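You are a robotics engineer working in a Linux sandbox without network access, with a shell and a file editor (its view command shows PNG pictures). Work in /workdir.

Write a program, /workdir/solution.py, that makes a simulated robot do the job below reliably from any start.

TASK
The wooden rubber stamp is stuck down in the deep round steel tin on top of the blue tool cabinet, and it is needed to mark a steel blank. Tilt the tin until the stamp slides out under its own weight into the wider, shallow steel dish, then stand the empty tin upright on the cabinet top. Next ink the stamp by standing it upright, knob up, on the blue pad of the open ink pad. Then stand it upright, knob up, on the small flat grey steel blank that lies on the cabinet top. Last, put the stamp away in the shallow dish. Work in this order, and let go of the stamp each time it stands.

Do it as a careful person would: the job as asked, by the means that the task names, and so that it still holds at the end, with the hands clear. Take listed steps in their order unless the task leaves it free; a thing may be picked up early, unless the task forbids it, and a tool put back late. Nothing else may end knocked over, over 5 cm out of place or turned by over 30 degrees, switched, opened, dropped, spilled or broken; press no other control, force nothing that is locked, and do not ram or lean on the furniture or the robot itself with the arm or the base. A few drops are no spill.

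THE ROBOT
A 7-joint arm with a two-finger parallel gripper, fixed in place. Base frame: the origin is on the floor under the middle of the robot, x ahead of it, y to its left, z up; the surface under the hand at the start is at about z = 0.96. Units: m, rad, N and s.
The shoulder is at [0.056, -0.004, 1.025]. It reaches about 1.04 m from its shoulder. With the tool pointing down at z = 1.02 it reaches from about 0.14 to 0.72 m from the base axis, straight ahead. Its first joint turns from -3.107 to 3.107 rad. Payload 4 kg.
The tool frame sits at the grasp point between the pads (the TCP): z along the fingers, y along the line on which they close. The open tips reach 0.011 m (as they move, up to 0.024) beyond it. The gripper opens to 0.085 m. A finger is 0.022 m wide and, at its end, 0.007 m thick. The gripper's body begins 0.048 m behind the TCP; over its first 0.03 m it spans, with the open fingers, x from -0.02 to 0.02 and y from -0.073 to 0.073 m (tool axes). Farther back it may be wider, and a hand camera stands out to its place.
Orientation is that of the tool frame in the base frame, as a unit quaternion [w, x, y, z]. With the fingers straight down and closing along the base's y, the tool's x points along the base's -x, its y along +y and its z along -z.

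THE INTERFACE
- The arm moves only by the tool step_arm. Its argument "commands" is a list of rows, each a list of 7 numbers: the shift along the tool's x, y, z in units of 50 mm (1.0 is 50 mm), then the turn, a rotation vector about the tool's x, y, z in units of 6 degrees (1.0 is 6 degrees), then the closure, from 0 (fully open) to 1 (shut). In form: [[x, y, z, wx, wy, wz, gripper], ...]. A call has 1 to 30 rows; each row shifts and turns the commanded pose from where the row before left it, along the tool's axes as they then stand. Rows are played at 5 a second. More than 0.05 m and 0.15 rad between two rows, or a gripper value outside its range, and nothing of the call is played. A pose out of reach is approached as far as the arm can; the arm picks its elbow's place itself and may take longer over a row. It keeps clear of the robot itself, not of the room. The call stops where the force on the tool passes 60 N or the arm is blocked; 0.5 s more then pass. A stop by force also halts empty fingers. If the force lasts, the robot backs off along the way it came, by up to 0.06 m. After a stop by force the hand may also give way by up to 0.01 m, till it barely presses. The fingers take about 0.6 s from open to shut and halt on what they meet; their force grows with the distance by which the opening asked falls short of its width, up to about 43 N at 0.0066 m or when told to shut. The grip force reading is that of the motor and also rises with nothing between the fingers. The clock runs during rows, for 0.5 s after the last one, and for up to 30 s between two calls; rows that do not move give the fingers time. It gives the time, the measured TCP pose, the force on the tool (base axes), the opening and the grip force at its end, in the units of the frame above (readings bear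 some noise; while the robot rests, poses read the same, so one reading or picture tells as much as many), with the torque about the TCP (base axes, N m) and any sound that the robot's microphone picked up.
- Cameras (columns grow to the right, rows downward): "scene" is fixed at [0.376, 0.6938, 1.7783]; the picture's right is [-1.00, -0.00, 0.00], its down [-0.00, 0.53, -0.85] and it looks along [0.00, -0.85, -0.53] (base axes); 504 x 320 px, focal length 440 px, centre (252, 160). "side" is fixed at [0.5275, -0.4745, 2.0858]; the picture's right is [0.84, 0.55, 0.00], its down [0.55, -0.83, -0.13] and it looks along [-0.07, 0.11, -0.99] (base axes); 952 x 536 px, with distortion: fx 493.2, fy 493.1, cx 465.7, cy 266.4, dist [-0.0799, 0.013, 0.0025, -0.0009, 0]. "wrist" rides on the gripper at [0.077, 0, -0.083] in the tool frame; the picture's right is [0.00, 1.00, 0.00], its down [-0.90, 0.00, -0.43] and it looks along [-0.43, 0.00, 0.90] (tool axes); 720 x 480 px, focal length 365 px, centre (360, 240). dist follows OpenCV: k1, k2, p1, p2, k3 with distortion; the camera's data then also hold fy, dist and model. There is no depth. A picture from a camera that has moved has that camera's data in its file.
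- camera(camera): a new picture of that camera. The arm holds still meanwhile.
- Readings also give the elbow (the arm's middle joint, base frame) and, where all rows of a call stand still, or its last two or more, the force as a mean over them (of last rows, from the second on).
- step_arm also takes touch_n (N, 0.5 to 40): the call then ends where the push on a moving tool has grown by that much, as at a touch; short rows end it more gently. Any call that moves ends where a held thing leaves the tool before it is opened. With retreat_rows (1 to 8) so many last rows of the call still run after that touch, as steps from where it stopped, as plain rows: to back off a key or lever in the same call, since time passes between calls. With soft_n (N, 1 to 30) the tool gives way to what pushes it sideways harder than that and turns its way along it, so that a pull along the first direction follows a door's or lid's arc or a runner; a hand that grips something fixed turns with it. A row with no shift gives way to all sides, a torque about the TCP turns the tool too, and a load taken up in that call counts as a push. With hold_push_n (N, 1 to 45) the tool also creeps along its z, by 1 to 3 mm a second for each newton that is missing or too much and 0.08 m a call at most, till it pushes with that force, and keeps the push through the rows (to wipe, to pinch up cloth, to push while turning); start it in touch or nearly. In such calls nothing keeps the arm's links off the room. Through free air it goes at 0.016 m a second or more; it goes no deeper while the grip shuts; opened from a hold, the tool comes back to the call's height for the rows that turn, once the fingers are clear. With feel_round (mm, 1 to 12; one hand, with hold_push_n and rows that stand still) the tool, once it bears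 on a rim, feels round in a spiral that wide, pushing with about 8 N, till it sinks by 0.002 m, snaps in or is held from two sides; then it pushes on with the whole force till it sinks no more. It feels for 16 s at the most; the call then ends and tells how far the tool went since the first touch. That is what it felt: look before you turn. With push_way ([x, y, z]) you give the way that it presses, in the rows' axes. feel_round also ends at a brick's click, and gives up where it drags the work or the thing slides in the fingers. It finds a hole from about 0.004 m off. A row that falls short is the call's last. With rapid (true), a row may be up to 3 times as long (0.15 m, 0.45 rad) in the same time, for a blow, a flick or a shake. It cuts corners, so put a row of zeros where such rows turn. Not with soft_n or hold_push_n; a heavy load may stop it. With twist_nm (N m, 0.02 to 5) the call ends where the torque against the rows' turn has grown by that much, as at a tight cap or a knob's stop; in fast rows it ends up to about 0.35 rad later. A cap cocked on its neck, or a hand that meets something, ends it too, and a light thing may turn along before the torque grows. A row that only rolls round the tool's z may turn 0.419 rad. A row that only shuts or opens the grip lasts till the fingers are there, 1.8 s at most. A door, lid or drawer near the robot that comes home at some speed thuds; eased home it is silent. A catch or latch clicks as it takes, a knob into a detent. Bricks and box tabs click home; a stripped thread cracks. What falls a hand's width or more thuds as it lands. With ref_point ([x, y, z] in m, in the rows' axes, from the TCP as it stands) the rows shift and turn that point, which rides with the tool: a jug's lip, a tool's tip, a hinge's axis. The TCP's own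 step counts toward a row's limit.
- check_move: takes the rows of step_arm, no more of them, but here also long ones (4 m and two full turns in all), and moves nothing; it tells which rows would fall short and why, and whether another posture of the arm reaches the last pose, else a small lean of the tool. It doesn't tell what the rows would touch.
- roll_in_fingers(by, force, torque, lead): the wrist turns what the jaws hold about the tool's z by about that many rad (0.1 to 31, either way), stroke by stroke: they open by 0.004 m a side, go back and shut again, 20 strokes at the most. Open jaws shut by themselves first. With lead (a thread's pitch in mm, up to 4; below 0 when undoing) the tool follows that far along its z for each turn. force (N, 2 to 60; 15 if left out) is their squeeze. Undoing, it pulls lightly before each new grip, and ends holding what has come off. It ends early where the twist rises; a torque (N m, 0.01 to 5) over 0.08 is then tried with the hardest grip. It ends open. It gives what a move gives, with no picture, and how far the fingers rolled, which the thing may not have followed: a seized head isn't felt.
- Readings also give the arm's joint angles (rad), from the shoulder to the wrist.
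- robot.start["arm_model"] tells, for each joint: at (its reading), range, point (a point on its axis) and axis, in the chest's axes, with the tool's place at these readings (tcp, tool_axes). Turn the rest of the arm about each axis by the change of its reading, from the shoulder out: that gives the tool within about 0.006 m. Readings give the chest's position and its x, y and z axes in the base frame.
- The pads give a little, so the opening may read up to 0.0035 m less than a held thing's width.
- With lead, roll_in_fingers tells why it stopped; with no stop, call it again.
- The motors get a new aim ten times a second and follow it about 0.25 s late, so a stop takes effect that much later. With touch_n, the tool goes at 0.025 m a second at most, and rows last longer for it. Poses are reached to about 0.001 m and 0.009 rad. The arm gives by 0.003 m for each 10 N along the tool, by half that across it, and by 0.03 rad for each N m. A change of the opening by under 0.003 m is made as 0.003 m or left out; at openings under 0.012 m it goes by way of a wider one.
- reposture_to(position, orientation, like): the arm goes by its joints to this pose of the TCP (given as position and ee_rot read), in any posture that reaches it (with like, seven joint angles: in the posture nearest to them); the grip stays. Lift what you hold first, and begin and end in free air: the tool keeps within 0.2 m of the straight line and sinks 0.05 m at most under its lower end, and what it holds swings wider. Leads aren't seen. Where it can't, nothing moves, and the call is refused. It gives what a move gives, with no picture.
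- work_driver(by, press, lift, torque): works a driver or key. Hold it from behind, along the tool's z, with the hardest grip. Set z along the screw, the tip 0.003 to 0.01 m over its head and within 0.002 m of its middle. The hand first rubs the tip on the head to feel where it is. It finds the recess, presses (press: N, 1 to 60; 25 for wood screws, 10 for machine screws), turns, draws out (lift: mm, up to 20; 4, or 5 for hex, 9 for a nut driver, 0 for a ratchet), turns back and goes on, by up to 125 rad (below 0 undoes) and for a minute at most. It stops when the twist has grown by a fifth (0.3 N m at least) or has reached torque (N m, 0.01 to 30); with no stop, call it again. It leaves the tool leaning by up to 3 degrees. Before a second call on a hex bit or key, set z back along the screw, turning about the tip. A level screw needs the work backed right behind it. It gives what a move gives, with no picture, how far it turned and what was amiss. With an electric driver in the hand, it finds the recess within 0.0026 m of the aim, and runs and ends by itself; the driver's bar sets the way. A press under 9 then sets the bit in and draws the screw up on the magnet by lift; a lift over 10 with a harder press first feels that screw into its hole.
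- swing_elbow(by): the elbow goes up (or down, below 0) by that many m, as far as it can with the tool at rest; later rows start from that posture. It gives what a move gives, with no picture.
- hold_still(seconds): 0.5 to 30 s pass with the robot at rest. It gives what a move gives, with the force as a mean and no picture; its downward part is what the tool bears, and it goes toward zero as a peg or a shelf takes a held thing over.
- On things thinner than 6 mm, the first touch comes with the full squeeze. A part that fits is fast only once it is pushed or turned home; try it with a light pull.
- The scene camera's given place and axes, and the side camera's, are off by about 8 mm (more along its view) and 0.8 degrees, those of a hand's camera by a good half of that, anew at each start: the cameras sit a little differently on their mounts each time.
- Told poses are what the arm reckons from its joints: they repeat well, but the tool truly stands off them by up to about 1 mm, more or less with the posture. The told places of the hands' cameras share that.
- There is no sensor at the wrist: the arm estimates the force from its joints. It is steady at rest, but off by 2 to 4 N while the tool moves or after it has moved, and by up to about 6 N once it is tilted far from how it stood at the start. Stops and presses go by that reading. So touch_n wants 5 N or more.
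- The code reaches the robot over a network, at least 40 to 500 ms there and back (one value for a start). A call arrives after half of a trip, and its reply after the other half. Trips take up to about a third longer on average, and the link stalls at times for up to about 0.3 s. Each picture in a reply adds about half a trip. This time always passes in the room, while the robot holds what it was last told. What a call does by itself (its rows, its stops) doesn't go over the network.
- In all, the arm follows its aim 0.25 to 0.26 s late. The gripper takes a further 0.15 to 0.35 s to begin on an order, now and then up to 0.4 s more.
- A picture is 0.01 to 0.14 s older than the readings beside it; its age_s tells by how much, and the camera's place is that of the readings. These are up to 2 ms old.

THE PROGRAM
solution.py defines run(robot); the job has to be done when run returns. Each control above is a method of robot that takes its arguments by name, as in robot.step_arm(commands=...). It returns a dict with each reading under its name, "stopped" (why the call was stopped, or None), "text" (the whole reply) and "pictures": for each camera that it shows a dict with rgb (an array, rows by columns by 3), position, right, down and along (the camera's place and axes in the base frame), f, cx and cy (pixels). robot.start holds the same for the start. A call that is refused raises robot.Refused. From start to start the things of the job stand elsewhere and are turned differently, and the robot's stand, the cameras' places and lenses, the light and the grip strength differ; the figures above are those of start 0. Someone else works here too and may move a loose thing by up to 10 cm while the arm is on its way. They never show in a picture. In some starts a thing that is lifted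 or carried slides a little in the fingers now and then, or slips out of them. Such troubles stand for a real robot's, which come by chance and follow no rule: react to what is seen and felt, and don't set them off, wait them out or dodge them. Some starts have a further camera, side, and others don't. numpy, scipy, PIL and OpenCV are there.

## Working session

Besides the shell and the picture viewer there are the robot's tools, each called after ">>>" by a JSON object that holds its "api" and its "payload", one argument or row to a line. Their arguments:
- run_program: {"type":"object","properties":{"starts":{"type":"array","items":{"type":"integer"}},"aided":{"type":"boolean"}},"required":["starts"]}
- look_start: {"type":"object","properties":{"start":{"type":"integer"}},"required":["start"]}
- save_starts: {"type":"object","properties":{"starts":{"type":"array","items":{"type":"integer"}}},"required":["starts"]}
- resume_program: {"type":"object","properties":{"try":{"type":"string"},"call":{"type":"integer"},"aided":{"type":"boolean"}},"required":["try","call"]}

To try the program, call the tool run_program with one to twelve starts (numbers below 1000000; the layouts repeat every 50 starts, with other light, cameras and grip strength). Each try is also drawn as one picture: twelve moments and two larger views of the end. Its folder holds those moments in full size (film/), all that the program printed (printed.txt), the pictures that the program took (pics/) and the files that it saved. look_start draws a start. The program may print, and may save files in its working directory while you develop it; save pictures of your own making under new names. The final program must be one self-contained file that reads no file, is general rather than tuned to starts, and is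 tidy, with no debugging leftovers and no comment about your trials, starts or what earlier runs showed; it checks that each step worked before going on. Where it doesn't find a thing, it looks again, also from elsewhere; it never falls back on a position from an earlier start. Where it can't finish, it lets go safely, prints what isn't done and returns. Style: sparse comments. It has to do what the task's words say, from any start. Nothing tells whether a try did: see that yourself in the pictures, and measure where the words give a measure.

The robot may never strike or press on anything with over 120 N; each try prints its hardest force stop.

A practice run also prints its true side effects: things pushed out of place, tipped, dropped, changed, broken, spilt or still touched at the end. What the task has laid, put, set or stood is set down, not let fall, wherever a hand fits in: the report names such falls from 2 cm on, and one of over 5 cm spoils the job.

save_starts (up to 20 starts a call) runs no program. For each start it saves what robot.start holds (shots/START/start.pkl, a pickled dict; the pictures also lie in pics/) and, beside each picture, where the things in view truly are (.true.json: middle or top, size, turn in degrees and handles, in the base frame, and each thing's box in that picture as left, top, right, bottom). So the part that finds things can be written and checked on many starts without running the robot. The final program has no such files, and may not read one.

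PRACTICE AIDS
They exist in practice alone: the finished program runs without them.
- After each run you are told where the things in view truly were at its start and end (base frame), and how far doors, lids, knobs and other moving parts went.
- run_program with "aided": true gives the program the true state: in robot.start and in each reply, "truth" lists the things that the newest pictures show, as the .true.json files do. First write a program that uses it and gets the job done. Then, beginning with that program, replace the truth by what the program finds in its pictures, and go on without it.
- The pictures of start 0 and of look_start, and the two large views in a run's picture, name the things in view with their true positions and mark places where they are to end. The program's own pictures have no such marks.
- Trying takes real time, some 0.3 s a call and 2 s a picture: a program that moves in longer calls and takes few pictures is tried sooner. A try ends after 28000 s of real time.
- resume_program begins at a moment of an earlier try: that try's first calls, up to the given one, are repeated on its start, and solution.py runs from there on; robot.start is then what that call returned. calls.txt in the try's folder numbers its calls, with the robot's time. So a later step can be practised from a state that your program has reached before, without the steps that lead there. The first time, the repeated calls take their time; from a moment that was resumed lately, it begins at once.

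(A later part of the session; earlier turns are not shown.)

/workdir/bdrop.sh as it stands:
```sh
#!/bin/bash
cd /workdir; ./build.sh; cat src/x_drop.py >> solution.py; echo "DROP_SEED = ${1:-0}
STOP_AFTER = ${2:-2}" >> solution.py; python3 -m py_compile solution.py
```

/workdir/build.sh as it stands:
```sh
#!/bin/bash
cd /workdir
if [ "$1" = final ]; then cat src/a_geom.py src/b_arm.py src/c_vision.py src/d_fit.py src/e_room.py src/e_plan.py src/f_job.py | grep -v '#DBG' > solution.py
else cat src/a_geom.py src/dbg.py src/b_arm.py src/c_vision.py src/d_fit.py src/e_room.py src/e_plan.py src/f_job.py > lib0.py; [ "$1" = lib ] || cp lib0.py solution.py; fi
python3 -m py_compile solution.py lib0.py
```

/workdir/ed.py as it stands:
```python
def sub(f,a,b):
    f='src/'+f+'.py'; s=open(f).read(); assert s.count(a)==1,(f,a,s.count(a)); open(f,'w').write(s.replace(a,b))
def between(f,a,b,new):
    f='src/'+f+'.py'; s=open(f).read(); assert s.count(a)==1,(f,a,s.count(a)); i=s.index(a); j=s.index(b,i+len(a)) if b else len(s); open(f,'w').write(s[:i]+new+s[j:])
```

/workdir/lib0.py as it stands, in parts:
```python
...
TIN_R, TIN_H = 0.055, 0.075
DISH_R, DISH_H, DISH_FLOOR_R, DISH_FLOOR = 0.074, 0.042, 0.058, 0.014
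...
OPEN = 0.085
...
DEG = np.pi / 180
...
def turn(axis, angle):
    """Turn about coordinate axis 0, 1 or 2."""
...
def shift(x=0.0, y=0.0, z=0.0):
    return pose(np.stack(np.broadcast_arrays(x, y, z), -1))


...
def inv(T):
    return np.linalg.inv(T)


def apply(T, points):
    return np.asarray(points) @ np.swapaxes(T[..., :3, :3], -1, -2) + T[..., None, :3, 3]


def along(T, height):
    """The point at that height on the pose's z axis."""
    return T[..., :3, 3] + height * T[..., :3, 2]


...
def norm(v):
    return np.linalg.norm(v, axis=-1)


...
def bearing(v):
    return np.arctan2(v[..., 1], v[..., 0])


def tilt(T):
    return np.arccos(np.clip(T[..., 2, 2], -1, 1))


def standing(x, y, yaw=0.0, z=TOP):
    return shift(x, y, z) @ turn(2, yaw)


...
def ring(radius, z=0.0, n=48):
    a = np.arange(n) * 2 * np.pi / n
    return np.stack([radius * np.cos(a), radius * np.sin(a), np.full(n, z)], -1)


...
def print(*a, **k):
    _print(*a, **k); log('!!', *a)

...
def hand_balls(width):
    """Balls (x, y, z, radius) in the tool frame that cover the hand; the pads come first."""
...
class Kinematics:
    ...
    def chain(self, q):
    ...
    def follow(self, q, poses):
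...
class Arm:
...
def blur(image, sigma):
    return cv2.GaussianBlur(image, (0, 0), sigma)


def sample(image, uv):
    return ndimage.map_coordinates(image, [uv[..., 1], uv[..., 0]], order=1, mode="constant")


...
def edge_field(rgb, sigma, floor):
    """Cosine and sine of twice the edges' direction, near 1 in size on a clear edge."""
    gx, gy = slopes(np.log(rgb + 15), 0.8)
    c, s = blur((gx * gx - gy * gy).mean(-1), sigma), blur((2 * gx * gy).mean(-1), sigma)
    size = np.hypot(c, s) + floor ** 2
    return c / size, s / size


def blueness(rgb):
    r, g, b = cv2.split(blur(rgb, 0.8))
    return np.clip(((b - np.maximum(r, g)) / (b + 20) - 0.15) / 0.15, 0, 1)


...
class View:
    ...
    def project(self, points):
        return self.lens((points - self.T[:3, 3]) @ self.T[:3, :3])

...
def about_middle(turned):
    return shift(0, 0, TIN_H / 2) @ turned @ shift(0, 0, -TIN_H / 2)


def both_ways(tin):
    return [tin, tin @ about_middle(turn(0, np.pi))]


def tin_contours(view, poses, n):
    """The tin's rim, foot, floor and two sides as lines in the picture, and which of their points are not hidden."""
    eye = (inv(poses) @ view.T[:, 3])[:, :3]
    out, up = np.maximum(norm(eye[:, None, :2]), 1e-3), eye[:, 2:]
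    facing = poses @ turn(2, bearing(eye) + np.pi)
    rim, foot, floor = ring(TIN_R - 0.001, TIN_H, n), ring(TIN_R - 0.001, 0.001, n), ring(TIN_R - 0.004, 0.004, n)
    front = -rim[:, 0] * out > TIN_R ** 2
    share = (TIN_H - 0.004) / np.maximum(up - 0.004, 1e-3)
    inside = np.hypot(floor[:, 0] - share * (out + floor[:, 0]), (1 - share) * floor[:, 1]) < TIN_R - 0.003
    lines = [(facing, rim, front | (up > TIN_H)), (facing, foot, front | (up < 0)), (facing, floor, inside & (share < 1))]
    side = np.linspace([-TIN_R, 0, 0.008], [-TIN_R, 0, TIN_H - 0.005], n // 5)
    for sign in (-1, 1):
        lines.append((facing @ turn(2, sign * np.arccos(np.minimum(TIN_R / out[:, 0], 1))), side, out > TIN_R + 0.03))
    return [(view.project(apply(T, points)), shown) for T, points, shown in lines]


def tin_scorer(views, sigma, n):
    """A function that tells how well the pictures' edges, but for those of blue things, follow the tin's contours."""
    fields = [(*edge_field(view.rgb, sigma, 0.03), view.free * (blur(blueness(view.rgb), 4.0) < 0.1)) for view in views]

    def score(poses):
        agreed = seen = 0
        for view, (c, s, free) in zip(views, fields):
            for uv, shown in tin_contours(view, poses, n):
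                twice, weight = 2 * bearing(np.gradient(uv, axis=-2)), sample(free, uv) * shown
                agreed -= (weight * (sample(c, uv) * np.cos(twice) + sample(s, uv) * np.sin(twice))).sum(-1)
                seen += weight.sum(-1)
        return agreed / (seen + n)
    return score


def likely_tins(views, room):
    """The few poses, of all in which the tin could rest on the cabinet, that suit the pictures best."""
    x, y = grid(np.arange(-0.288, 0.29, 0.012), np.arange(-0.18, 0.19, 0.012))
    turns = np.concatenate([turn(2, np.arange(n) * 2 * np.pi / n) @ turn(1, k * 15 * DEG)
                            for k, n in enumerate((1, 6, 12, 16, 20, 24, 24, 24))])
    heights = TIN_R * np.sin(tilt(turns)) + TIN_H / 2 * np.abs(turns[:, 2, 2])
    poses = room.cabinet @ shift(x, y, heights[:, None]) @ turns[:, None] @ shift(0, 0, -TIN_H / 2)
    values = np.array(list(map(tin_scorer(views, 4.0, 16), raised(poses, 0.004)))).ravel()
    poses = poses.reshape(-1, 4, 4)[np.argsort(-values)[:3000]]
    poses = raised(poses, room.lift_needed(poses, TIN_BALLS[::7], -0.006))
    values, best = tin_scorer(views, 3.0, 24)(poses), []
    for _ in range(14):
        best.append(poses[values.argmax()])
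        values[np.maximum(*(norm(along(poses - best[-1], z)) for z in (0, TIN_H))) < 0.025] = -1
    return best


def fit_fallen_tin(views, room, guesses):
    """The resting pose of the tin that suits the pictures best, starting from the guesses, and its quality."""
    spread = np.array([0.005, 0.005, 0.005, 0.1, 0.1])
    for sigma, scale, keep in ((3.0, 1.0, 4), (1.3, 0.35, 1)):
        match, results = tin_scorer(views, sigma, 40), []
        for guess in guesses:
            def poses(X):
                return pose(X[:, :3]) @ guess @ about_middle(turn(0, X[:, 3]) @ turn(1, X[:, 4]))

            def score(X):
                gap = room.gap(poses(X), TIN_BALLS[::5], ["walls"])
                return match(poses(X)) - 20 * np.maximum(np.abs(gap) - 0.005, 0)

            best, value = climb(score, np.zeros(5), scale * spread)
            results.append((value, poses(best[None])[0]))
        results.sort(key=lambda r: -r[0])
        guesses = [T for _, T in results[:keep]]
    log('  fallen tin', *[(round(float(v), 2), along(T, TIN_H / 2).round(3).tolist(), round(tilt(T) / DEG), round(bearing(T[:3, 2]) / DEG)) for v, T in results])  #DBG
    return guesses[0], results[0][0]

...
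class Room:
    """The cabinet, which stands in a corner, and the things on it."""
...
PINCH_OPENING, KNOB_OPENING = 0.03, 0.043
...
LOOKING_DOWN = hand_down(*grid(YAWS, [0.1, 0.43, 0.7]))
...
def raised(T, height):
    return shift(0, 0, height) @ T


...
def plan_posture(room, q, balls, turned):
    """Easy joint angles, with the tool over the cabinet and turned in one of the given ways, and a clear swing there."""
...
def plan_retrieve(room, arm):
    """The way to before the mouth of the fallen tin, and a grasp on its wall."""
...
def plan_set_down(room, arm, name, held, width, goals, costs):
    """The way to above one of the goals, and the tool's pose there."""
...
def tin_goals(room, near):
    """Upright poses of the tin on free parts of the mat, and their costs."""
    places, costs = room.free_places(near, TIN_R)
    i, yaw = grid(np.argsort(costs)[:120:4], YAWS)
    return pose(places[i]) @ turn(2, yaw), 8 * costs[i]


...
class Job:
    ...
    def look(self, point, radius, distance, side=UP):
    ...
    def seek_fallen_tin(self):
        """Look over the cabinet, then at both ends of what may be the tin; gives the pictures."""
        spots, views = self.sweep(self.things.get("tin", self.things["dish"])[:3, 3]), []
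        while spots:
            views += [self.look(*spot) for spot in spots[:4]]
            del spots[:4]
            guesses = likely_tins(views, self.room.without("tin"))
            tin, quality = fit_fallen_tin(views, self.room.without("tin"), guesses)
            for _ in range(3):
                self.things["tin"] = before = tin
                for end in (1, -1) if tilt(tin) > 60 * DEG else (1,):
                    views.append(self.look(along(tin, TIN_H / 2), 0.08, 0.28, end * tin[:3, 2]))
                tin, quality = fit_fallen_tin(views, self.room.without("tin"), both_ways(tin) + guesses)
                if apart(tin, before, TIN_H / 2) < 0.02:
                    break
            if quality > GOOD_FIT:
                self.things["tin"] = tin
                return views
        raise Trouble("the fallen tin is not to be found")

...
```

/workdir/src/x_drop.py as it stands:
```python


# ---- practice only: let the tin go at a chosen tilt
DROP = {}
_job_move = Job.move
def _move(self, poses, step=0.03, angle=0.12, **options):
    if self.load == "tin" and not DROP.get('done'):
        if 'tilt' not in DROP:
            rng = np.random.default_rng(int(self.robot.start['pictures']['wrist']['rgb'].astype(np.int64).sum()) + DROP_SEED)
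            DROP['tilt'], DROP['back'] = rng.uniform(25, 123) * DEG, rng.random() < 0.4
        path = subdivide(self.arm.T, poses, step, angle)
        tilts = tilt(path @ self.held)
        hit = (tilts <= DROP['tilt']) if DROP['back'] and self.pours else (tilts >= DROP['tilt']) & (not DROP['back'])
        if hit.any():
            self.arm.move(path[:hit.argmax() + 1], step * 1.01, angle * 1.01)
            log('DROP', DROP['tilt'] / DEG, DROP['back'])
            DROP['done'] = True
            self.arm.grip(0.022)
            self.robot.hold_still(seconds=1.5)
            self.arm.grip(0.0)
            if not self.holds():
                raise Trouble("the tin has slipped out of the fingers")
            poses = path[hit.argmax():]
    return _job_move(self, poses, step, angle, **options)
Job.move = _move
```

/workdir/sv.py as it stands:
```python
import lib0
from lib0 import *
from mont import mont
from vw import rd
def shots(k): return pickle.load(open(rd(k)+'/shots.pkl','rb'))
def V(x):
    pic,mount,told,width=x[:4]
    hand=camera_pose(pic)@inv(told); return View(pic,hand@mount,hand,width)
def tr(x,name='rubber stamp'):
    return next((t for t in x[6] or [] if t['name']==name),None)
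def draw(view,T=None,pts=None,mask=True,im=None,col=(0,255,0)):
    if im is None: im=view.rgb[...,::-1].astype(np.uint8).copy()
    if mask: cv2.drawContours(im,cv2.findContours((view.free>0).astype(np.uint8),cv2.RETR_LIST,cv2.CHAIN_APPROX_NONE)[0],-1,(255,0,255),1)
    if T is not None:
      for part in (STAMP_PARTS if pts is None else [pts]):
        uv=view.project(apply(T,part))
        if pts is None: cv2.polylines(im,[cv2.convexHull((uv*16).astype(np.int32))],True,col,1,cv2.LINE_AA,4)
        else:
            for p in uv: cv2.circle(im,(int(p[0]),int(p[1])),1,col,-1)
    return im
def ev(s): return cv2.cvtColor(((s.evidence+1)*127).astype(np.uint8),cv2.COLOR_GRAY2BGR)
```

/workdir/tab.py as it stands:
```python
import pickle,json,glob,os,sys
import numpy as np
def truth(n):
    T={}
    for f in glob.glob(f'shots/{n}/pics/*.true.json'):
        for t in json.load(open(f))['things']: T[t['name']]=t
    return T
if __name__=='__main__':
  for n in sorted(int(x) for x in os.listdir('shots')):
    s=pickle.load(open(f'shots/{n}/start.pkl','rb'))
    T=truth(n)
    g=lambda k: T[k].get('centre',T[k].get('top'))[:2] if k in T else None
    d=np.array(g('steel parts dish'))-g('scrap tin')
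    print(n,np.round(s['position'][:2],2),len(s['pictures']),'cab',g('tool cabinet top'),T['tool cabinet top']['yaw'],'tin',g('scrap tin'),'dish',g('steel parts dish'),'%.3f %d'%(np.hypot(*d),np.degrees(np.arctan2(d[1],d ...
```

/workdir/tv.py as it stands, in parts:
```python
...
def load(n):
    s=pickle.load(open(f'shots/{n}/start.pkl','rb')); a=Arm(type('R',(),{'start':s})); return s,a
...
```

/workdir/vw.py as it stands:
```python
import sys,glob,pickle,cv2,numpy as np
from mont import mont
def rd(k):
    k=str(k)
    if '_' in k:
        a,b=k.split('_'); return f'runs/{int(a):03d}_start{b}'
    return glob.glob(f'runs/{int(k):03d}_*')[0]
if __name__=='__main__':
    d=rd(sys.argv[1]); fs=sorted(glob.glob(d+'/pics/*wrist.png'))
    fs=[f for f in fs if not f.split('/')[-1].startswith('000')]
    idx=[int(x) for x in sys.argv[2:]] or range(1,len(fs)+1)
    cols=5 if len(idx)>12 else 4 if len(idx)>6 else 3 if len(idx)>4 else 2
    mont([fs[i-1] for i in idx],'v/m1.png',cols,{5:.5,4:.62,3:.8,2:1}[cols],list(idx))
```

```bash
cd /workdir; export OMP_NUM_THREADS=1 OPENBLAS_NUM_THREADS=1; cat > e1.py <<'E'
from ed import *
between('d_fit','def tin_contours(','def likely_tins(','''def tin_contours(view, poses, n):
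    """The tin's floor, rim, foot and two sides as lines in the picture, and which of their points are not hidden."""
    eye = (inv(poses) @ view.T[:, 3])[:, :3]
    out, up = np.maximum(norm(eye[:, None, :2]), 1e-3), eye[:, 2:]
    facing = poses @ turn(2, bearing(eye) + np.pi)
    floor, rim, foot = ring(TIN_R - 0.004, 0.004, n), ring(TIN_R - 0.001, TIN_H, n), ring(TIN_R - 0.001, 0.001, n)
    share = (TIN_H - 0.004) / np.maximum(up - 0.004, 1e-3)
    inside = np.hypot(floor[:, 0] - share * (out + floor[:, 0]), (1 - share) * floor[:, 1]) < TIN_R - 0.003
    front = -rim[:, 0] * out > TIN_R ** 2
    lines = [(facing, floor, inside & (share < 1)), (facing, rim, front | (up > TIN_H)), (facing, foot, front | (up < 0))]
    side = np.linspace([-TIN_R, 0, 0.008], [-TIN_R, 0, TIN_H - 0.005], n // 5)
    for sign in (-1, 1):
        lines.append((facing @ turn(2, sign * np.arccos(np.minimum(TIN_R / out[:, 0], 1))), side, out > TIN_R + 0.03))
    return [(view.project(apply(T, points)), shown) for T, points, shown in lines]


def tin_scorer(views, sigma, n):
    """A function that tells how well the pictures' edges, but for those of blue things, follow the tin's contours."""
    fields = [(*edge_field(view.rgb, sigma, 0.03), view.free * (blur(blueness(view.rgb), 4.0) < 0.1)) for view in views]

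    def score(poses):
        agreed, seen = np.zeros((2, 5, len(poses)))
        for view, (c, s, free) in zip(views, fields):
            for i, (uv, shown) in enumerate(tin_contours(view, poses, n)):
                twice, weight = 2 * bearing(np.gradient(uv, axis=-2)), sample(free, uv) * shown
                agreed[i] -= (weight * (sample(c, uv) * np.cos(twice) + sample(s, uv) * np.sin(twice))).sum(-1)
                seen[i] += weight.sum(-1)
        # The floor's faint edge only tells the mouth from the bottom.
        return (agreed[1:].sum(0) + 0.4 * (agreed[0] - 0.3 * seen[0])) / (seen[1:].sum(0) + n)
    return score


''')
E
python3 e1.py; ./build.sh lib; python3 t39.py; cat > t41.py <<'E'
from sv import *
import sys
from tab import truth
from multiprocessing import Pool
NM={'tape':'masking tape','pad':'ink pad','dish':'steel parts dish','blank':'short steel blank'}
def one(k):
    L=[]; lib0.log=lambda *a:L.append(a)
    run,n=k.split('_'); S=shots(k); st=pickle.load(open(f'shots/{int(n)%50}/start.pkl','rb')); a=Arm(type('R',(),{'start':st})); Tr=truth(int(n)%50)
    c=Tr['tool cabinet top']; cab=standing(*c['top'][:2],c['yaw']*DEG); room=Room(a.kin,cab)
    for kk,v in NM.items():
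        t=next((tr(x,v) for x in S[::-1] if tr(x,v)),None)
        if t:
            T=standing(*t['centre'][:2],t['yaw']*DEG); room.things[kk]=T@shift(0,-0.036,0) if kk=='pad' else T
    views=[V(x) for x in S[-(5 if run=='18' else 3):]]
    T,q=fit_fallen_tin(views,room,likely_tins(views,room)); T,q=fit_fallen_tin(views,room,both_ways(T))
    out=f'{k} {L[-1][1:]}'
    room.things['tin']=T
    qq=plan_posture(room,a.q,hand_balls(OPEN),LOOKING_DOWN); a.q=qq; a.T=a.kin.chain(qq)[0]
    p=plan_retrieve(room,a); out+=f' {L[-1][2:]}'
    if p is not None:
        way,g=p; a.q=a.kin.follow(a.q,[*way,g,raised(g,.03)])[-1]; a.T=a.kin.chain(a.q)[0]
        held=inv(g)@room.things.pop('tin'); out+=f' lean {tilt(held@turn(0,np.pi))/DEG:.0f}'
        p=plan_set_down(room,a,'tin',held,PINCH_OPENING,*tin_goals(room,T[:3,3])); out+=f' {L[-1][2:]}'
    return out
ks=['18_'+n for n in '100 101 103 105 114 121 126 134'.split()]+['17_'+n for n in '100 101 103 105 108 114 121 126 134 141 148'.split()]
with Pool(2) as p:
    for r in p.imap(one,ks): print(r)
E
python3 t41.py
```

```text
100 true [0.384, -0.53, 1.013] 8 coarse rank [15, 6, 6, 16, 144, 20, 32, 127, 17, 20, 27, 140, 19, 131] t 11.3 4.0
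    ((0.78, [0.384, -0.533, 1.013], 10, 91), (0.78, [0.384, -0.533, 1.013], 10, 91), (0.78, [0.384, -0.533, 1.014], 10, 91), (0.78, [0.384, -0.533, 1.013], 10, 91))
101 true [0.496, -0.315, 1.021] 36 coarse rank [5, 114, 122, 216, 117, 5, 124, 126, 202, 201, 106, 24, 213, 213] t 10.8 3.7
    ((0.75, [0.495, -0.315, 1.022], 35, -137), (0.53, [0.434, -0.515, 1.033], 109, 122), (0.53, [0.433, -0.515, 1.031], 72, -57), (0.53, [0.433, -0.515, 1.031], 72, -58))
103 true [0.682, -0.413, 1.023] 49 coarse rank [3, 131, 121, 133, 116, 124, 127, 132, 243, 127, 243, 227, 129, 127] t 11.7 3.9
    ((0.62, [0.681, -0.416, 1.022], 50, -27), (0.42, [0.571, -0.36, 1.017], 4, 2), (0.4, [0.57, -0.362, 1.022], 9, 43), (0.4, [0.57, -0.363, 1.022], 11, 31))
105 true [0.406, -0.521, 1.015] 90 coarse rank [179, 176, 184, 167, 178, 173, 13, 178, 178, 177, 162, 11, 169, 179] t 10.1 3.7
    ((0.57, [0.561, -0.427, 1.033], 32, -167), (0.57, [0.56, -0.427, 1.035], 32, -167), (0.56, [0.56, -0.426, 1.036], 32, -168), (0.56, [0.561, -0.427, 1.034], 29, -172))
108 true [0.498, -0.494, 0.997] 0 coarse rank [6, 18, 25, 145, 23, 140, 29, 151, 23, 35, 33, 126, 20, 158] t 10.9 3.5
    ((0.8, [0.5, -0.493, 0.998], 2, 137), (0.8, [0.5, -0.493, 0.998], 2, 136), (0.8, [0.5, -0.493, 0.999], 2, 137), (0.8, [0.5, -0.493, 0.999], 2, 152))
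114 true [0.542, -0.597, 1.02] 34 coarse rank [4, 119, 129, 118, 118, 123, 6, 6, 6, 118, 14, 9, 233, 9] t 10.9 3.4
    ((0.7, [0.543, -0.596, 1.021], 34, -105), (0.4, [0.571, -0.474, 1.027], 21, -147), (0.38, [0.57, -0.481, 1.022], 12, 179), (0.34, [0.543, -0.597, 1.022], 136, -57))
121 true [0.656, 0.053, 1.016] 26 coarse rank [6, 13, 17, 6, 133, 116, 127, 135, 137, 4, 14, 190, 190, 4] t 11.1 3.5
    ((0.78, [0.656, 0.052, 1.016], 25, -94), (0.78, [0.656, 0.052, 1.017], 25, -94), (0.77, [0.656, 0.052, 1.016], 25, -94), (0.4, [0.658, 0.043, 1.018], 35, 124))
126 true [0.535, -0.464, 1.022] 40 coarse rank [3, 3, 111, 10, 20, 15, 7, 17, 3, 228, 4, 4, 12, 171] t 11.3 3.6
    ((0.74, [0.535, -0.463, 1.022], 40, -145), (0.74, [0.535, -0.463, 1.022], 40, -145), (0.74, [0.536, -0.463, 1.022], 40, -145), (0.36, [0.534, -0.463, 1.02], 29, 26))
134 true [0.29, -0.343, 1.019] 32 coarse rank [3, 134, 126, 124, 128, 135, 180, 171, 129, 7, 171, 141, 137, 134] t 9.3 3.6
    ((0.72, [0.289, -0.344, 1.02], 32, -152), (0.54, [0.431, -0.448, 1.035], 90, 22), (0.52, [0.432, -0.449, 1.028], 91, -158), (0.44, [0.401, -0.274, 1.03], 151, -65))
141 true [0.7, 0.137, 1.014] 90 coarse rank [7, 7, 238, 229, 222, 235, 223, 231, 245, 11, 232, 240, 227, 9] t 10.3 3.8
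    ((0.63, [0.699, 0.136, 1.019], 89, -28), (0.62, [0.7, 0.136, 1.017], 90, 152), (0.45, [0.483, 0.053, 1.028], 19, 69), (0.45, [0.483, 0.053, 1.028], 19, 69))
148 true [0.5, -0.573, 1.015] 90 coarse rank [215, 210, 208, 199, 205, 222, 225, 222, 231, 206, 204, 195, 205, 11] t 9.1 3.2
    ((0.62, [0.501, -0.572, 1.016], 89, -48), (0.48, [0.308, -0.493, 1.028], 18, -168), (0.48, [0.308, -0.493, 1.028], 19, -166), (0.48, [0.308, -0.493, 1.028], 18, -168))
18_100 ((0.8, [0.406, -0.538, 1.024], 17, -145), (0.76, [0.406, -0.539, 1.025], 165, 36)) (55, 'tried', 1, 'comfort', 0.5365896517669493, 'cost', -0.3984003825717238) lean 52 (355, 'tried', 1, 'comfort', 0.5442218183398699, 'cost', 1.5689509745350225)
18_101 ((0.84, [0.488, -0.389, 0.999], 0, -106), (0.8, [0.488, -0.388, 0.996], 180, 136)) (75, 'tried', 1, 'comfort', 0.5233425450944592, 'cost', -0.3607477358960003) lean 52 (410, 'tried', 1, 'comfort', 0.5556077940214094, 'cost', 0.7267090639712498)
18_103 ((0.89, [0.652, -0.243, 0.998], 0, -167), (0.85, [0.652, -0.243, 0.999], 180, -34)) (55, 'tried', 1, 'comfort', 0.5153446984281662, 'cost', -0.3437067071370374) lean 52 (332, 'tried', 1, 'comfort', 0.55496879916829, 'cost', 0.6485474004563221)
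18_105 ((0.87, [0.485, -0.54, 1.017], 25, -126), (0.83, [0.485, -0.541, 1.017], 156, 54)) (29, 'tried', 1, 'comfort', 0.5283700865908505, 'cost', -0.39935543398998785) lean 52 (262, 'tried', 1, 'comfort', 0.5325712684898631, 'cost', 1.103618516842146)
18_114 ((0.75, [0.646, -0.572, 1.022], 47, -55), (0.75, [0.647, -0.573, 1.023], 133, 125)) (0, 'tried', 1, 'comfort', 0.0, 'cost', inf)
18_121 ((0.8, [0.704, 0.06, 1.015], 26, -71), (0.77, [0.705, 0.06, 1.016], 154, 108)) (37, 'tried', 1, 'comfort', 0.4935490735105885, 'cost', -0.33221296660347505) lean 52 (444, 'tried', 1, 'comfort', 0.5094558210636784, 'cost', 1.7980915762849725)
18_126 ((0.85, [0.518, -0.488, 0.996], 1, -157), (0.82, [0.519, -0.488, 0.996], 177, 43)) (52, 'tried', 1, 'comfort', 0.5259964399581772, 'cost', -0.36933216024089655) lean 52 (403, 'tried', 1, 'comfort', 0.5560614887139894, 'cost', 0.9127930738590975)
18_134 ((0.84, [0.348, -0.385, 1.02], 34, -113), (0.78, [0.347, -0.386, 1.022], 149, 66)) (58, 'tried', 1, 'comfort', 0.4117143416020467, 'cost', -0.39067596143196376) lean 52 (381, 'tried', 1, 'comfort', 0.49640652422147324, 'cost', 2.19278465576008)
17_100 ((0.78, [0.384, -0.533, 1.014], 10, 91), (0.73, [0.384, -0.532, 1.016], 172, -86)) (78, 'tried', 1, 'comfort', 0.5117155928965462, 'cost', -0.2902201498914089) lean 52 (331, 'tried', 1, 'comfort', 0.41105297634496873, 'cost', 1.7185879068096124)
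17_101 ((0.76, [0.495, -0.316, 1.023], 145, 42), (0.75, [0.495, -0.315, 1.021], 35, -137)) (0, 'tried', 1, 'comfort', 0.0, 'cost', inf)
17_103 ((0.62, [0.684, -0.416, 1.021], 131, 153), (0.62, [0.681, -0.416, 1.022], 50, -27)) (0, 'tried', 1, 'comfort', 0.0, 'cost', inf)
17_105 ((0.59, [0.561, -0.427, 1.033], 148, 13), (0.56, [0.562, -0.427, 1.033], 29, -172)) (0, 'tried', 1, 'comfort', 0.0, 'cost', inf)
17_108 ((0.8, [0.5, -0.493, 0.997], 1, 123), (0.79, [0.5, -0.493, 0.996], 179, -34)) (57, 'tried', 1, 'comfort', 0.5261595146781447, 'cost', -0.36271872817840717) lean 52 (414, 'tried', 1, 'comfort', 0.40659879802274346, 'cost', 2.424077624975188)
17_114 ((0.7, [0.543, -0.596, 1.021], 34, -105), (0.69, [0.543, -0.597, 1.021], 146, 75)) (3, 'tried', 1, 'comfort', 0.3744887958407871, 'cost', 0.18462507205138307) lean 52 (310, 'tried', 1, 'comfort', 0.4659112718671524, 'cost', 1.2550262210188154)
17_121 ((0.78, [0.656, 0.052, 1.017], 25, -94), (0.75, [0.655, 0.052, 1.017], 155, 86)) (70, 'tried', 1, 'comfort', 0.30008316011971325, 'cost', -0.2529387663617232) lean 52 (440, 'tried', 1, 'comfort', 0.36064470240279456, 'cost', 1.4629804745456778)
17_126 ((0.74, [0.535, -0.463, 1.023], 139, 35), (0.74, [0.535, -0.463, 1.022], 40, -145)) (0, 'tried', 1, 'comfort', 0.0, 'cost', inf)
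17_134 ((0.72, [0.288, -0.345, 1.019], 148, 28), (0.68, [0.288, -0.345, 1.018], 32, -151)) (0, 'tried', 1, 'comfort', 0.0, 'cost', inf)
17_141 ((0.63, [0.7, 0.137, 1.016], 89, -28), (0.6, [0.7, 0.137, 1.021], 92, 153)) (0, 'tried', 1, 'comfort', 0.0, 'cost', inf)
17_148 ((0.62, [0.501, -0.573, 1.016], 89, -48), (0.62, [0.5, -0.572, 1.019], 91, 132)) (0, 'tried', 1, 'comfort', 0.0, 'cost', inf)
```

```bash
cd /workdir; export OMP_NUM_THREADS=1 OPENBLAS_NUM_THREADS=1; cat > e1.py <<'E'
from ed import *
between('d_fit','def tin_scorer(','    def score(poses):','''def tin_scorer(views, room, sigma, n):
    """A function that tells how well edges, other than the dish's and those of blue things, follow the tin's contours."""
    dish, fields = apply(room.things["dish"], np.array([ring(DISH_R, DISH_H), ring(DISH_FLOOR_R, DISH_FLOOR)])), []
    for view in views:
        free = view.free * (blur(blueness(view.rgb), 4.0) < 0.1)
        cv2.polylines(free, view.project(dish).round().astype(np.int32), True, 0, 9)
        fields.append((*edge_field(view.rgb, sigma, 0.03), free))

''')
sub('d_fit','tin_scorer(views, 4.0, 16)','tin_scorer(views, room, 4.0, 16)')
sub('d_fit','tin_scorer(views, 3.0, 24)','tin_scorer(views, room, 3.0, 24)')
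sub('d_fit','tin_scorer(views, sigma, 40)','tin_scorer(views, room, sigma, 40)')
sub('d_fit','''    return [tin, tin @ about_middle(turn(0, np.pi))]''','''    """The pose and, if the tin lies on its side, that with mouth and bottom exchanged."""
    return [tin, tin @ about_middle(turn(0, np.pi))] if tilt(tin) > 60 * DEG else [tin]''')
sub('f_job','''                for end in (1, -1) if tilt(tin) > 60 * DEG else (1,):
                    views.append(self.look(along(tin, TIN_H / 2), 0.08, 0.28, end * tin[:3, 2]))
''','''                views += [self.look(along(T, TIN_H / 2), 0.08, 0.28, T[:3, 2]) for T in both_ways(tin)]
''')
E
python3 e1.py; ./build.sh lib; python3 t41.py | cut -c1-230
```

```text
18_100 ((0.84, [0.406, -0.538, 1.025], 16, -137),) (48, 'tried', 1, 'comfort', 0.5373702038131548, 'cost', -0.4018100838121018) lean 52 (354, 'tried', 1, 'comfort', 0.5446549702091639, 'cost', 1.5803235090929428)
18_101 ((0.84, [0.488, -0.389, 0.999], 0, -106),) (75, 'tried', 1, 'comfort', 0.5233425450944592, 'cost', -0.3607477358960003) lean 52 (410, 'tried', 1, 'comfort', 0.5556077940214094, 'cost', 0.7267090639712498)
18_103 ((0.89, [0.652, -0.243, 0.998], 0, -164),) (55, 'tried', 1, 'comfort', 0.5147709744901011, 'cost', -0.3433207952260045) lean 52 (356, 'tried', 1, 'comfort', 0.5228784340836371, 'cost', 0.6602580481224508)
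18_105 ((0.89, [0.485, -0.54, 1.016], 25, -126),) (29, 'tried', 1, 'comfort', 0.5283206365231224, 'cost', -0.3992395097815652) lean 52 (264, 'tried', 1, 'comfort', 0.5325712145837469, 'cost', 1.1045058627162918)
18_114 ((0.76, [0.646, -0.572, 1.023], 47, -55),) (0, 'tried', 1, 'comfort', 0.0, 'cost', inf)
18_121 ((0.86, [0.704, 0.061, 1.016], 27, -73),) (39, 'tried', 1, 'comfort', 0.49728437593998276, 'cost', -0.3309311406093243) lean 52 (444, 'tried', 1, 'comfort', 0.45342108030607053, 'cost', 1.7822471506652116)
18_126 ((0.84, [0.518, -0.488, 0.996], 1, -157),) (53, 'tried', 1, 'comfort', 0.5285161156321114, 'cost', -0.3690612361079074) lean 52 (404, 'tried', 1, 'comfort', 0.5551421925810227, 'cost', 0.9140533900651376)
18_134 ((0.87, [0.348, -0.385, 1.02], 34, -113),) (58, 'tried', 1, 'comfort', 0.4117143416020467, 'cost', -0.39039752819582285) lean 52 (382, 'tried', 1, 'comfort', 0.49635872711764906, 'cost', 2.1909202152140685)
17_100 ((0.77, [0.384, -0.533, 1.013], 10, 91),) (76, 'tried', 1, 'comfort', 0.5138298441084863, 'cost', -0.2910785348662721) lean 52 (331, 'tried', 1, 'comfort', 0.4184260395596391, 'cost', 1.7176337450311707)
17_101 ((0.77, [0.495, -0.315, 1.021], 35, -136),) (89, 'tried', 1, 'comfort', 0.5305240395106133, 'cost', -0.39125707749104055) lean 52 (413, 'tried', 1, 'comfort', 0.5327610517647416, 'cost', 1.0851511344530143)
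17_103 ((0.61, [0.681, -0.416, 1.022], 50, -27),) (0, 'tried', 1, 'comfort', 0.0, 'cost', inf)
17_105 ((0.61, [0.409, -0.52, 1.019], 90, -148), (0.61, [0.408, -0.52, 1.019], 90, 32)) (20, 'tried', 1, 'comfort', 0.47076684512010347, 'cost', -0.2884494840309387) lean 52 (261, 'tried', 1, 'comfort', 0.4855165932028829, 'cost',
17_108 ((0.8, [0.5, -0.493, 0.997], 1, 123),) (57, 'tried', 1, 'comfort', 0.5261595146781447, 'cost', -0.36271872817840717) lean 52 (414, 'tried', 1, 'comfort', 0.40659879802274346, 'cost', 2.424077624975188)
17_114 ((0.72, [0.543, -0.595, 1.02], 34, -104),) (2, 'tried', 1, 'comfort', 0.3472151554135249, 'cost', 0.37342206109723813) lean 52 (311, 'tried', 1, 'comfort', 0.4659111702432537, 'cost', 1.2604897258387642)
17_121 ((0.79, [0.656, 0.052, 1.017], 25, -98),) (74, 'tried', 1, 'comfort', 0.42029899283397465, 'cost', -0.22215447712869651) lean 52 (440, 'tried', 1, 'comfort', 0.3606541061496775, 'cost', 1.3687340438154674)
17_126 ((0.74, [0.535, -0.462, 1.021], 40, -144),) (63, 'tried', 1, 'comfort', 0.5242892525794491, 'cost', -0.38234673300401373) lean 52 (398, 'tried', 1, 'comfort', 0.5297793761112707, 'cost', 1.358120277947057)
17_134 ((0.71, [0.288, -0.345, 1.016], 30, -151),) (108, 'tried', 1, 'comfort', 0.4117143416020467, 'cost', -0.3799876666101349) lean 52 (348, 'tried', 1, 'comfort', 0.5158883057420277, 'cost', 2.560844011313797)
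17_141 ((0.63, [0.7, 0.137, 1.016], 89, -28), (0.6, [0.699, 0.136, 1.021], 92, 152)) (0, 'tried', 1, 'comfort', 0.0, 'cost', inf)
17_148 ((0.62, [0.501, -0.572, 1.016], 89, -48), (0.62, [0.5, -0.573, 1.019], 91, 132)) (0, 'tried', 1, 'comfort', 0.0, 'cost', inf)
```

```bash
cd /workdir; ./bdrop.sh 0 2
```

```text
(no output)
```

>>> {"api": "run_program", "payload": {
  "starts": [100,101,105,121,134,141],
  "aided": true
}}

```text
start 100: the program ran to its end; ended at 173 s after 62 calls; force stops 0; side effects: none; picture: runs/019_start100/film.png
truly, at the start (base frame, m): scrap tin middle [0.55, -0.268, 0.997], turned -90.0 degrees; steel parts dish middle [0.509, -0.46, 0.981], turned -95.0 degrees; tool cabinet top top [0.476, -0.42, 0.96], turned -90.0 degrees; rubber stamp middle [0.55, -0.268, 1.003], turned -90.0 degrees; ink pad middle [0.348, -0.536, 0.968], turned 1.0 degrees; short steel blank middle [0.38, -0.257, 0.964], turned -77.0 degrees; top tool cabinet drawer middle [0.377, -0.42, 0.872], slid to 0.0 (shut 0.0, open 0.375)
truly, at the end (base frame, m): scrap tin middle [0.553, -0.259, 0.997], turned -10.0 degrees; steel parts dish middle [0.509, -0.46, 0.981], turned -95.0 degrees; tool cabinet top top [0.476, -0.42, 0.96], turned -90.0 degrees; rubber stamp middle [0.531, -0.459, 0.99], turned -114.0 degrees; ink pad middle [0.347, -0.537, 0.968], turned 0.0 degrees; short steel blank middle [0.38, -0.257, 0.964], turned -77.0 degrees; top tool cabinet drawer middle [0.377, -0.42, 0.872], slid to 0.0 (shut 0.0, open 0.375); masking tape middle [0.61, -0.618, 0.972], turned -90.0 degrees
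truly, parts that move: top tool cabinet drawer slides from 0 (shut) to 375 (open) mm: 0 at the start, 0 to 0 on the way, 0 at the end; second tool cabinet drawer slides from 0 (shut) to 375 (open) mm: 0 at the start, 0 to 0 on the way, 0 at the end; third tool cabinet drawer slides from 0 (shut) to 375 (open) mm: 0 at the start, 0 to 0 on the way, 0 at the end
the tin has slipped out of the fingers
Done.

start 101: the program ran to its end; ended at 202 s after 84 calls; force stops 0; side effects: none; picture: runs/019_start101/film.png
truly, at the start (base frame, m): scrap tin middle [0.6, -0.1, 0.997], turned -90.0 degrees; steel parts dish middle [0.59, -0.25, 0.981], turned -90.0 degrees; tool cabinet top top [0.526, -0.32, 0.96], turned -90.0 degrees; rubber stamp middle [0.6, -0.1, 1.003], turned -90.0 degrees; ink pad middle [0.436, -0.559, 0.968], turned 119.0 degrees; short steel blank middle [0.422, -0.195, 0.964], turned -136.0 degrees; top tool cabinet drawer middle [0.427, -0.32, 0.872], slid to 0.0 (shut 0.0, open 0.375)
truly, at the end (base frame, m): scrap tin middle [0.596, -0.076, 0.997], turned 4.0 degrees; steel parts dish middle [0.59, -0.25, 0.981], turned -90.0 degrees; tool cabinet top top [0.526, -0.32, 0.96], turned -90.0 degrees; rubber stamp middle [0.585, -0.257, 0.99], turned 162.0 degrees; ink pad middle [0.436, -0.559, 0.968], turned 119.0 degrees; short steel blank middle [0.422, -0.195, 0.964], turned -136.0 degrees; top tool cabinet drawer middle [0.427, -0.32, 0.872], slid to 0.0 (shut 0.0, open 0.375)
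truly, parts that move: top tool cabinet drawer slides from 0 (shut) to 375 (open) mm: 0 at the start, 0 to 0 on the way, 0 at the end; second tool cabinet drawer slides from 0 (shut) to 375 (open) mm: 0 at the start, 0 to 0 on the way, 0 at the end; third tool cabinet drawer slides from 0 (shut) to 375 (open) mm: 0 at the start, 0 to 0 on the way, 0 at the end
the tin has slipped out of the fingers
Done.

start 105: the program ran to its end; ended at 175 s after 65 calls; force stops 0; side effects: none; picture: runs/019_start105/film.png
truly, at the start (base frame, m): scrap tin middle [0.6, -0.247, 0.997], turned -90.0 degrees; steel parts dish middle [0.566, -0.437, 0.981], turned 93.0 degrees; tool cabinet top top [0.526, -0.42, 0.96], turned -90.0 degrees; rubber stamp middle [0.6, -0.247, 1.003], turned -90.0 degrees; ink pad middle [0.387, -0.383, 0.968], turned 7.0 degrees; short steel blank middle [0.422, -0.233, 0.964], turned -110.0 degrees
truly, at the end (base frame, m): scrap tin middle [0.601, -0.231, 0.997], turned 41.0 degrees; steel parts dish middle [0.566, -0.437, 0.981], turned 93.0 degrees; tool cabinet top top [0.526, -0.42, 0.96], turned -90.0 degrees; rubber stamp middle [0.58, -0.438, 0.99], turned -104.0 degrees; ink pad middle [0.387, -0.383, 0.968], turned 7.0 degrees; short steel blank middle [0.422, -0.233, 0.964], turned -110.0 degrees; top tool cabinet drawer middle [0.427, -0.42, 0.872], slid to 0.0 (shut 0.0, open 0.375); masking tape middle [0.66, -0.597, 0.972], turned -90.0 degrees
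truly, parts that move: top tool cabinet drawer slides from 0 (shut) to 375 (open) mm: 0 at the start, 0 to 0 on the way, 0 at the end; second tool cabinet drawer slides from 0 (shut) to 375 (open) mm: 0 at the start, 0 to 0 on the way, 0 at the end; third tool cabinet drawer slides from 0 (shut) to 375 (open) mm: 0 at the start, 0 to 0 on the way, 0 at the end
the tin has slipped out of the fingers
Done.

start 121: the program ran to its end; ended at 199 s after 63 calls; force stops 0; side effects: none; picture: runs/019_start121/film.png
truly, at the start (base frame, m): scrap tin middle [0.54, 0.309, 0.997], turned -45.0 degrees; steel parts dish middle [0.668, 0.183, 0.981], turned 44.0 degrees; tool cabinet top top [0.598, 0.146, 0.96], turned -45.0 degrees; rubber stamp middle [0.54, 0.309, 1.003], turned -45.0 degrees; ink pad middle [0.69, -0.042, 0.968], turned 109.0 degrees; short steel blank middle [0.366, 0.26, 0.964], turned -86.0 degrees
truly, at the end (base frame, m): scrap tin middle [0.524, 0.329, 0.997], turned 94.0 degrees; steel parts dish middle [0.668, 0.183, 0.981], turned 44.0 degrees; tool cabinet top top [0.598, 0.146, 0.96], turned -45.0 degrees; rubber stamp middle [0.655, 0.188, 0.99], turned 23.0 degrees; ink pad middle [0.69, -0.042, 0.968], turned 109.0 degrees; short steel blank middle [0.366, 0.26, 0.964], turned -86.0 degrees; top tool cabinet drawer middle [0.528, 0.076, 0.872], slid to 0.0 (shut 0.0, open 0.375); masking tape middle [0.835, 0.102, 0.972], turned -42.0 degrees
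truly, parts that move: top tool cabinet drawer slides from 0 (shut) to 375 (open) mm: 0 at the start, 0 to 0 on the way, 0 at the end; second tool cabinet drawer slides from 0 (shut) to 375 (open) mm: 0 at the start, 0 to 0 on the way, 0 at the end
the tin has slipped out of the fingers
Done.

start 134: the program ran to its end; ended at 181 s after 64 calls; force stops 0; side effects: none; picture: runs/019_start134/film.png
truly, at the start (base frame, m): scrap tin middle [0.55, -0.092, 0.997], turned -90.0 degrees; steel parts dish middle [0.391, -0.279, 0.981], turned 30.0 degrees; tool cabinet top top [0.476, -0.32, 0.96], turned -90.0 degrees; rubber stamp middle [0.55, -0.092, 1.003], turned -90.0 degrees; ink pad middle [0.425, -0.483, 0.968], turned -158.0 degrees; short steel blank middle [0.382, -0.105, 0.964], turned -153.0 degrees; top tool cabinet drawer middle [0.377, -0.32, 0.872], slid to 0.0 (shut 0.0, open 0.375)
truly, at the end (base frame, m): scrap tin middle [0.569, -0.087, 0.997], turned 35.0 degrees; steel parts dish middle [0.391, -0.279, 0.981], turned 30.0 degrees; tool cabinet top top [0.476, -0.32, 0.96], turned -90.0 degrees; rubber stamp middle [0.422, -0.277, 0.99], turned -128.0 degrees; ink pad middle [0.426, -0.486, 0.968], turned -159.0 degrees; short steel blank middle [0.382, -0.105, 0.964], turned -153.0 degrees; masking tape middle [0.61, -0.442, 0.972], turned -90.0 degrees; top tool cabinet drawer middle [0.377, -0.32, 0.872], slid to 0.0 (shut 0.0, open 0.375)
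truly, parts that move: top tool cabinet drawer slides from 0 (shut) to 375 (open) mm: 0 at the start, 0 to 0 on the way, 0 at the end; second tool cabinet drawer slides from 0 (shut) to 375 (open) mm: 0 at the start, 0 to 0 on the way, 0 at the end
the tin has slipped out of the fingers
Done.

start 141: the program ran to its end; ended at 555 s after 136 calls; force stops 0; side effects: scrap tin tipped; picture: runs/019_start141/film.png
truly, at the start (base frame, m): scrap tin middle [0.6, 0.228, 0.997], turned -90.0 degrees; steel parts dish middle [0.477, 0.065, 0.981], turned 1.0 degrees; tool cabinet top top [0.526, 0.08, 0.96], turned -90.0 degrees; rubber stamp middle [0.6, 0.228, 1.003], turned -90.0 degrees; ink pad middle [0.47, -0.145, 0.968], turned -131.0 degrees; short steel blank middle [0.356, 0.197, 0.964], turned -176.0 degrees; top tool cabinet drawer middle [0.427, 0.08, 0.872], slid to 0.0 (shut 0.0, open 0.375)
truly, at the end (base frame, m): scrap tin middle [0.569, -0.105, 1.014], turned 69.0 degrees; steel parts dish middle [0.477, 0.065, 0.981], turned 1.0 degrees; tool cabinet top top [0.526, 0.08, 0.96], turned -90.0 degrees; rubber stamp middle [0.467, 0.077, 0.99], turned -22.0 degrees; ink pad middle [0.469, -0.145, 0.968], turned -131.0 degrees; short steel blank middle [0.356, 0.197, 0.964], turned -176.0 degrees; top tool cabinet drawer middle [0.427, 0.08, 0.872], slid to 0.0 (shut 0.0, open 0.375); masking tape middle [0.661, -0.123, 0.972], turned -90.0 degrees
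truly, parts that move: top tool cabinet drawer slides from 0 (shut) to 375 (open) mm: 0 at the start, 0 to 0 on the way, 0 at the end
the tin has slipped out of the fingers
there is no way to grip the fallen tin
there is no way to grip the fallen tin
there is no way to grip the fallen tin
there is no way to grip the fallen tin
there is no way to grip the fallen tin
there is no way to grip the fallen tin
Not done: pour the stamp into the dish; stand the tin on the cabinet; ink the stamp; stand the stamp on the blank; put the stamp in the dish
```

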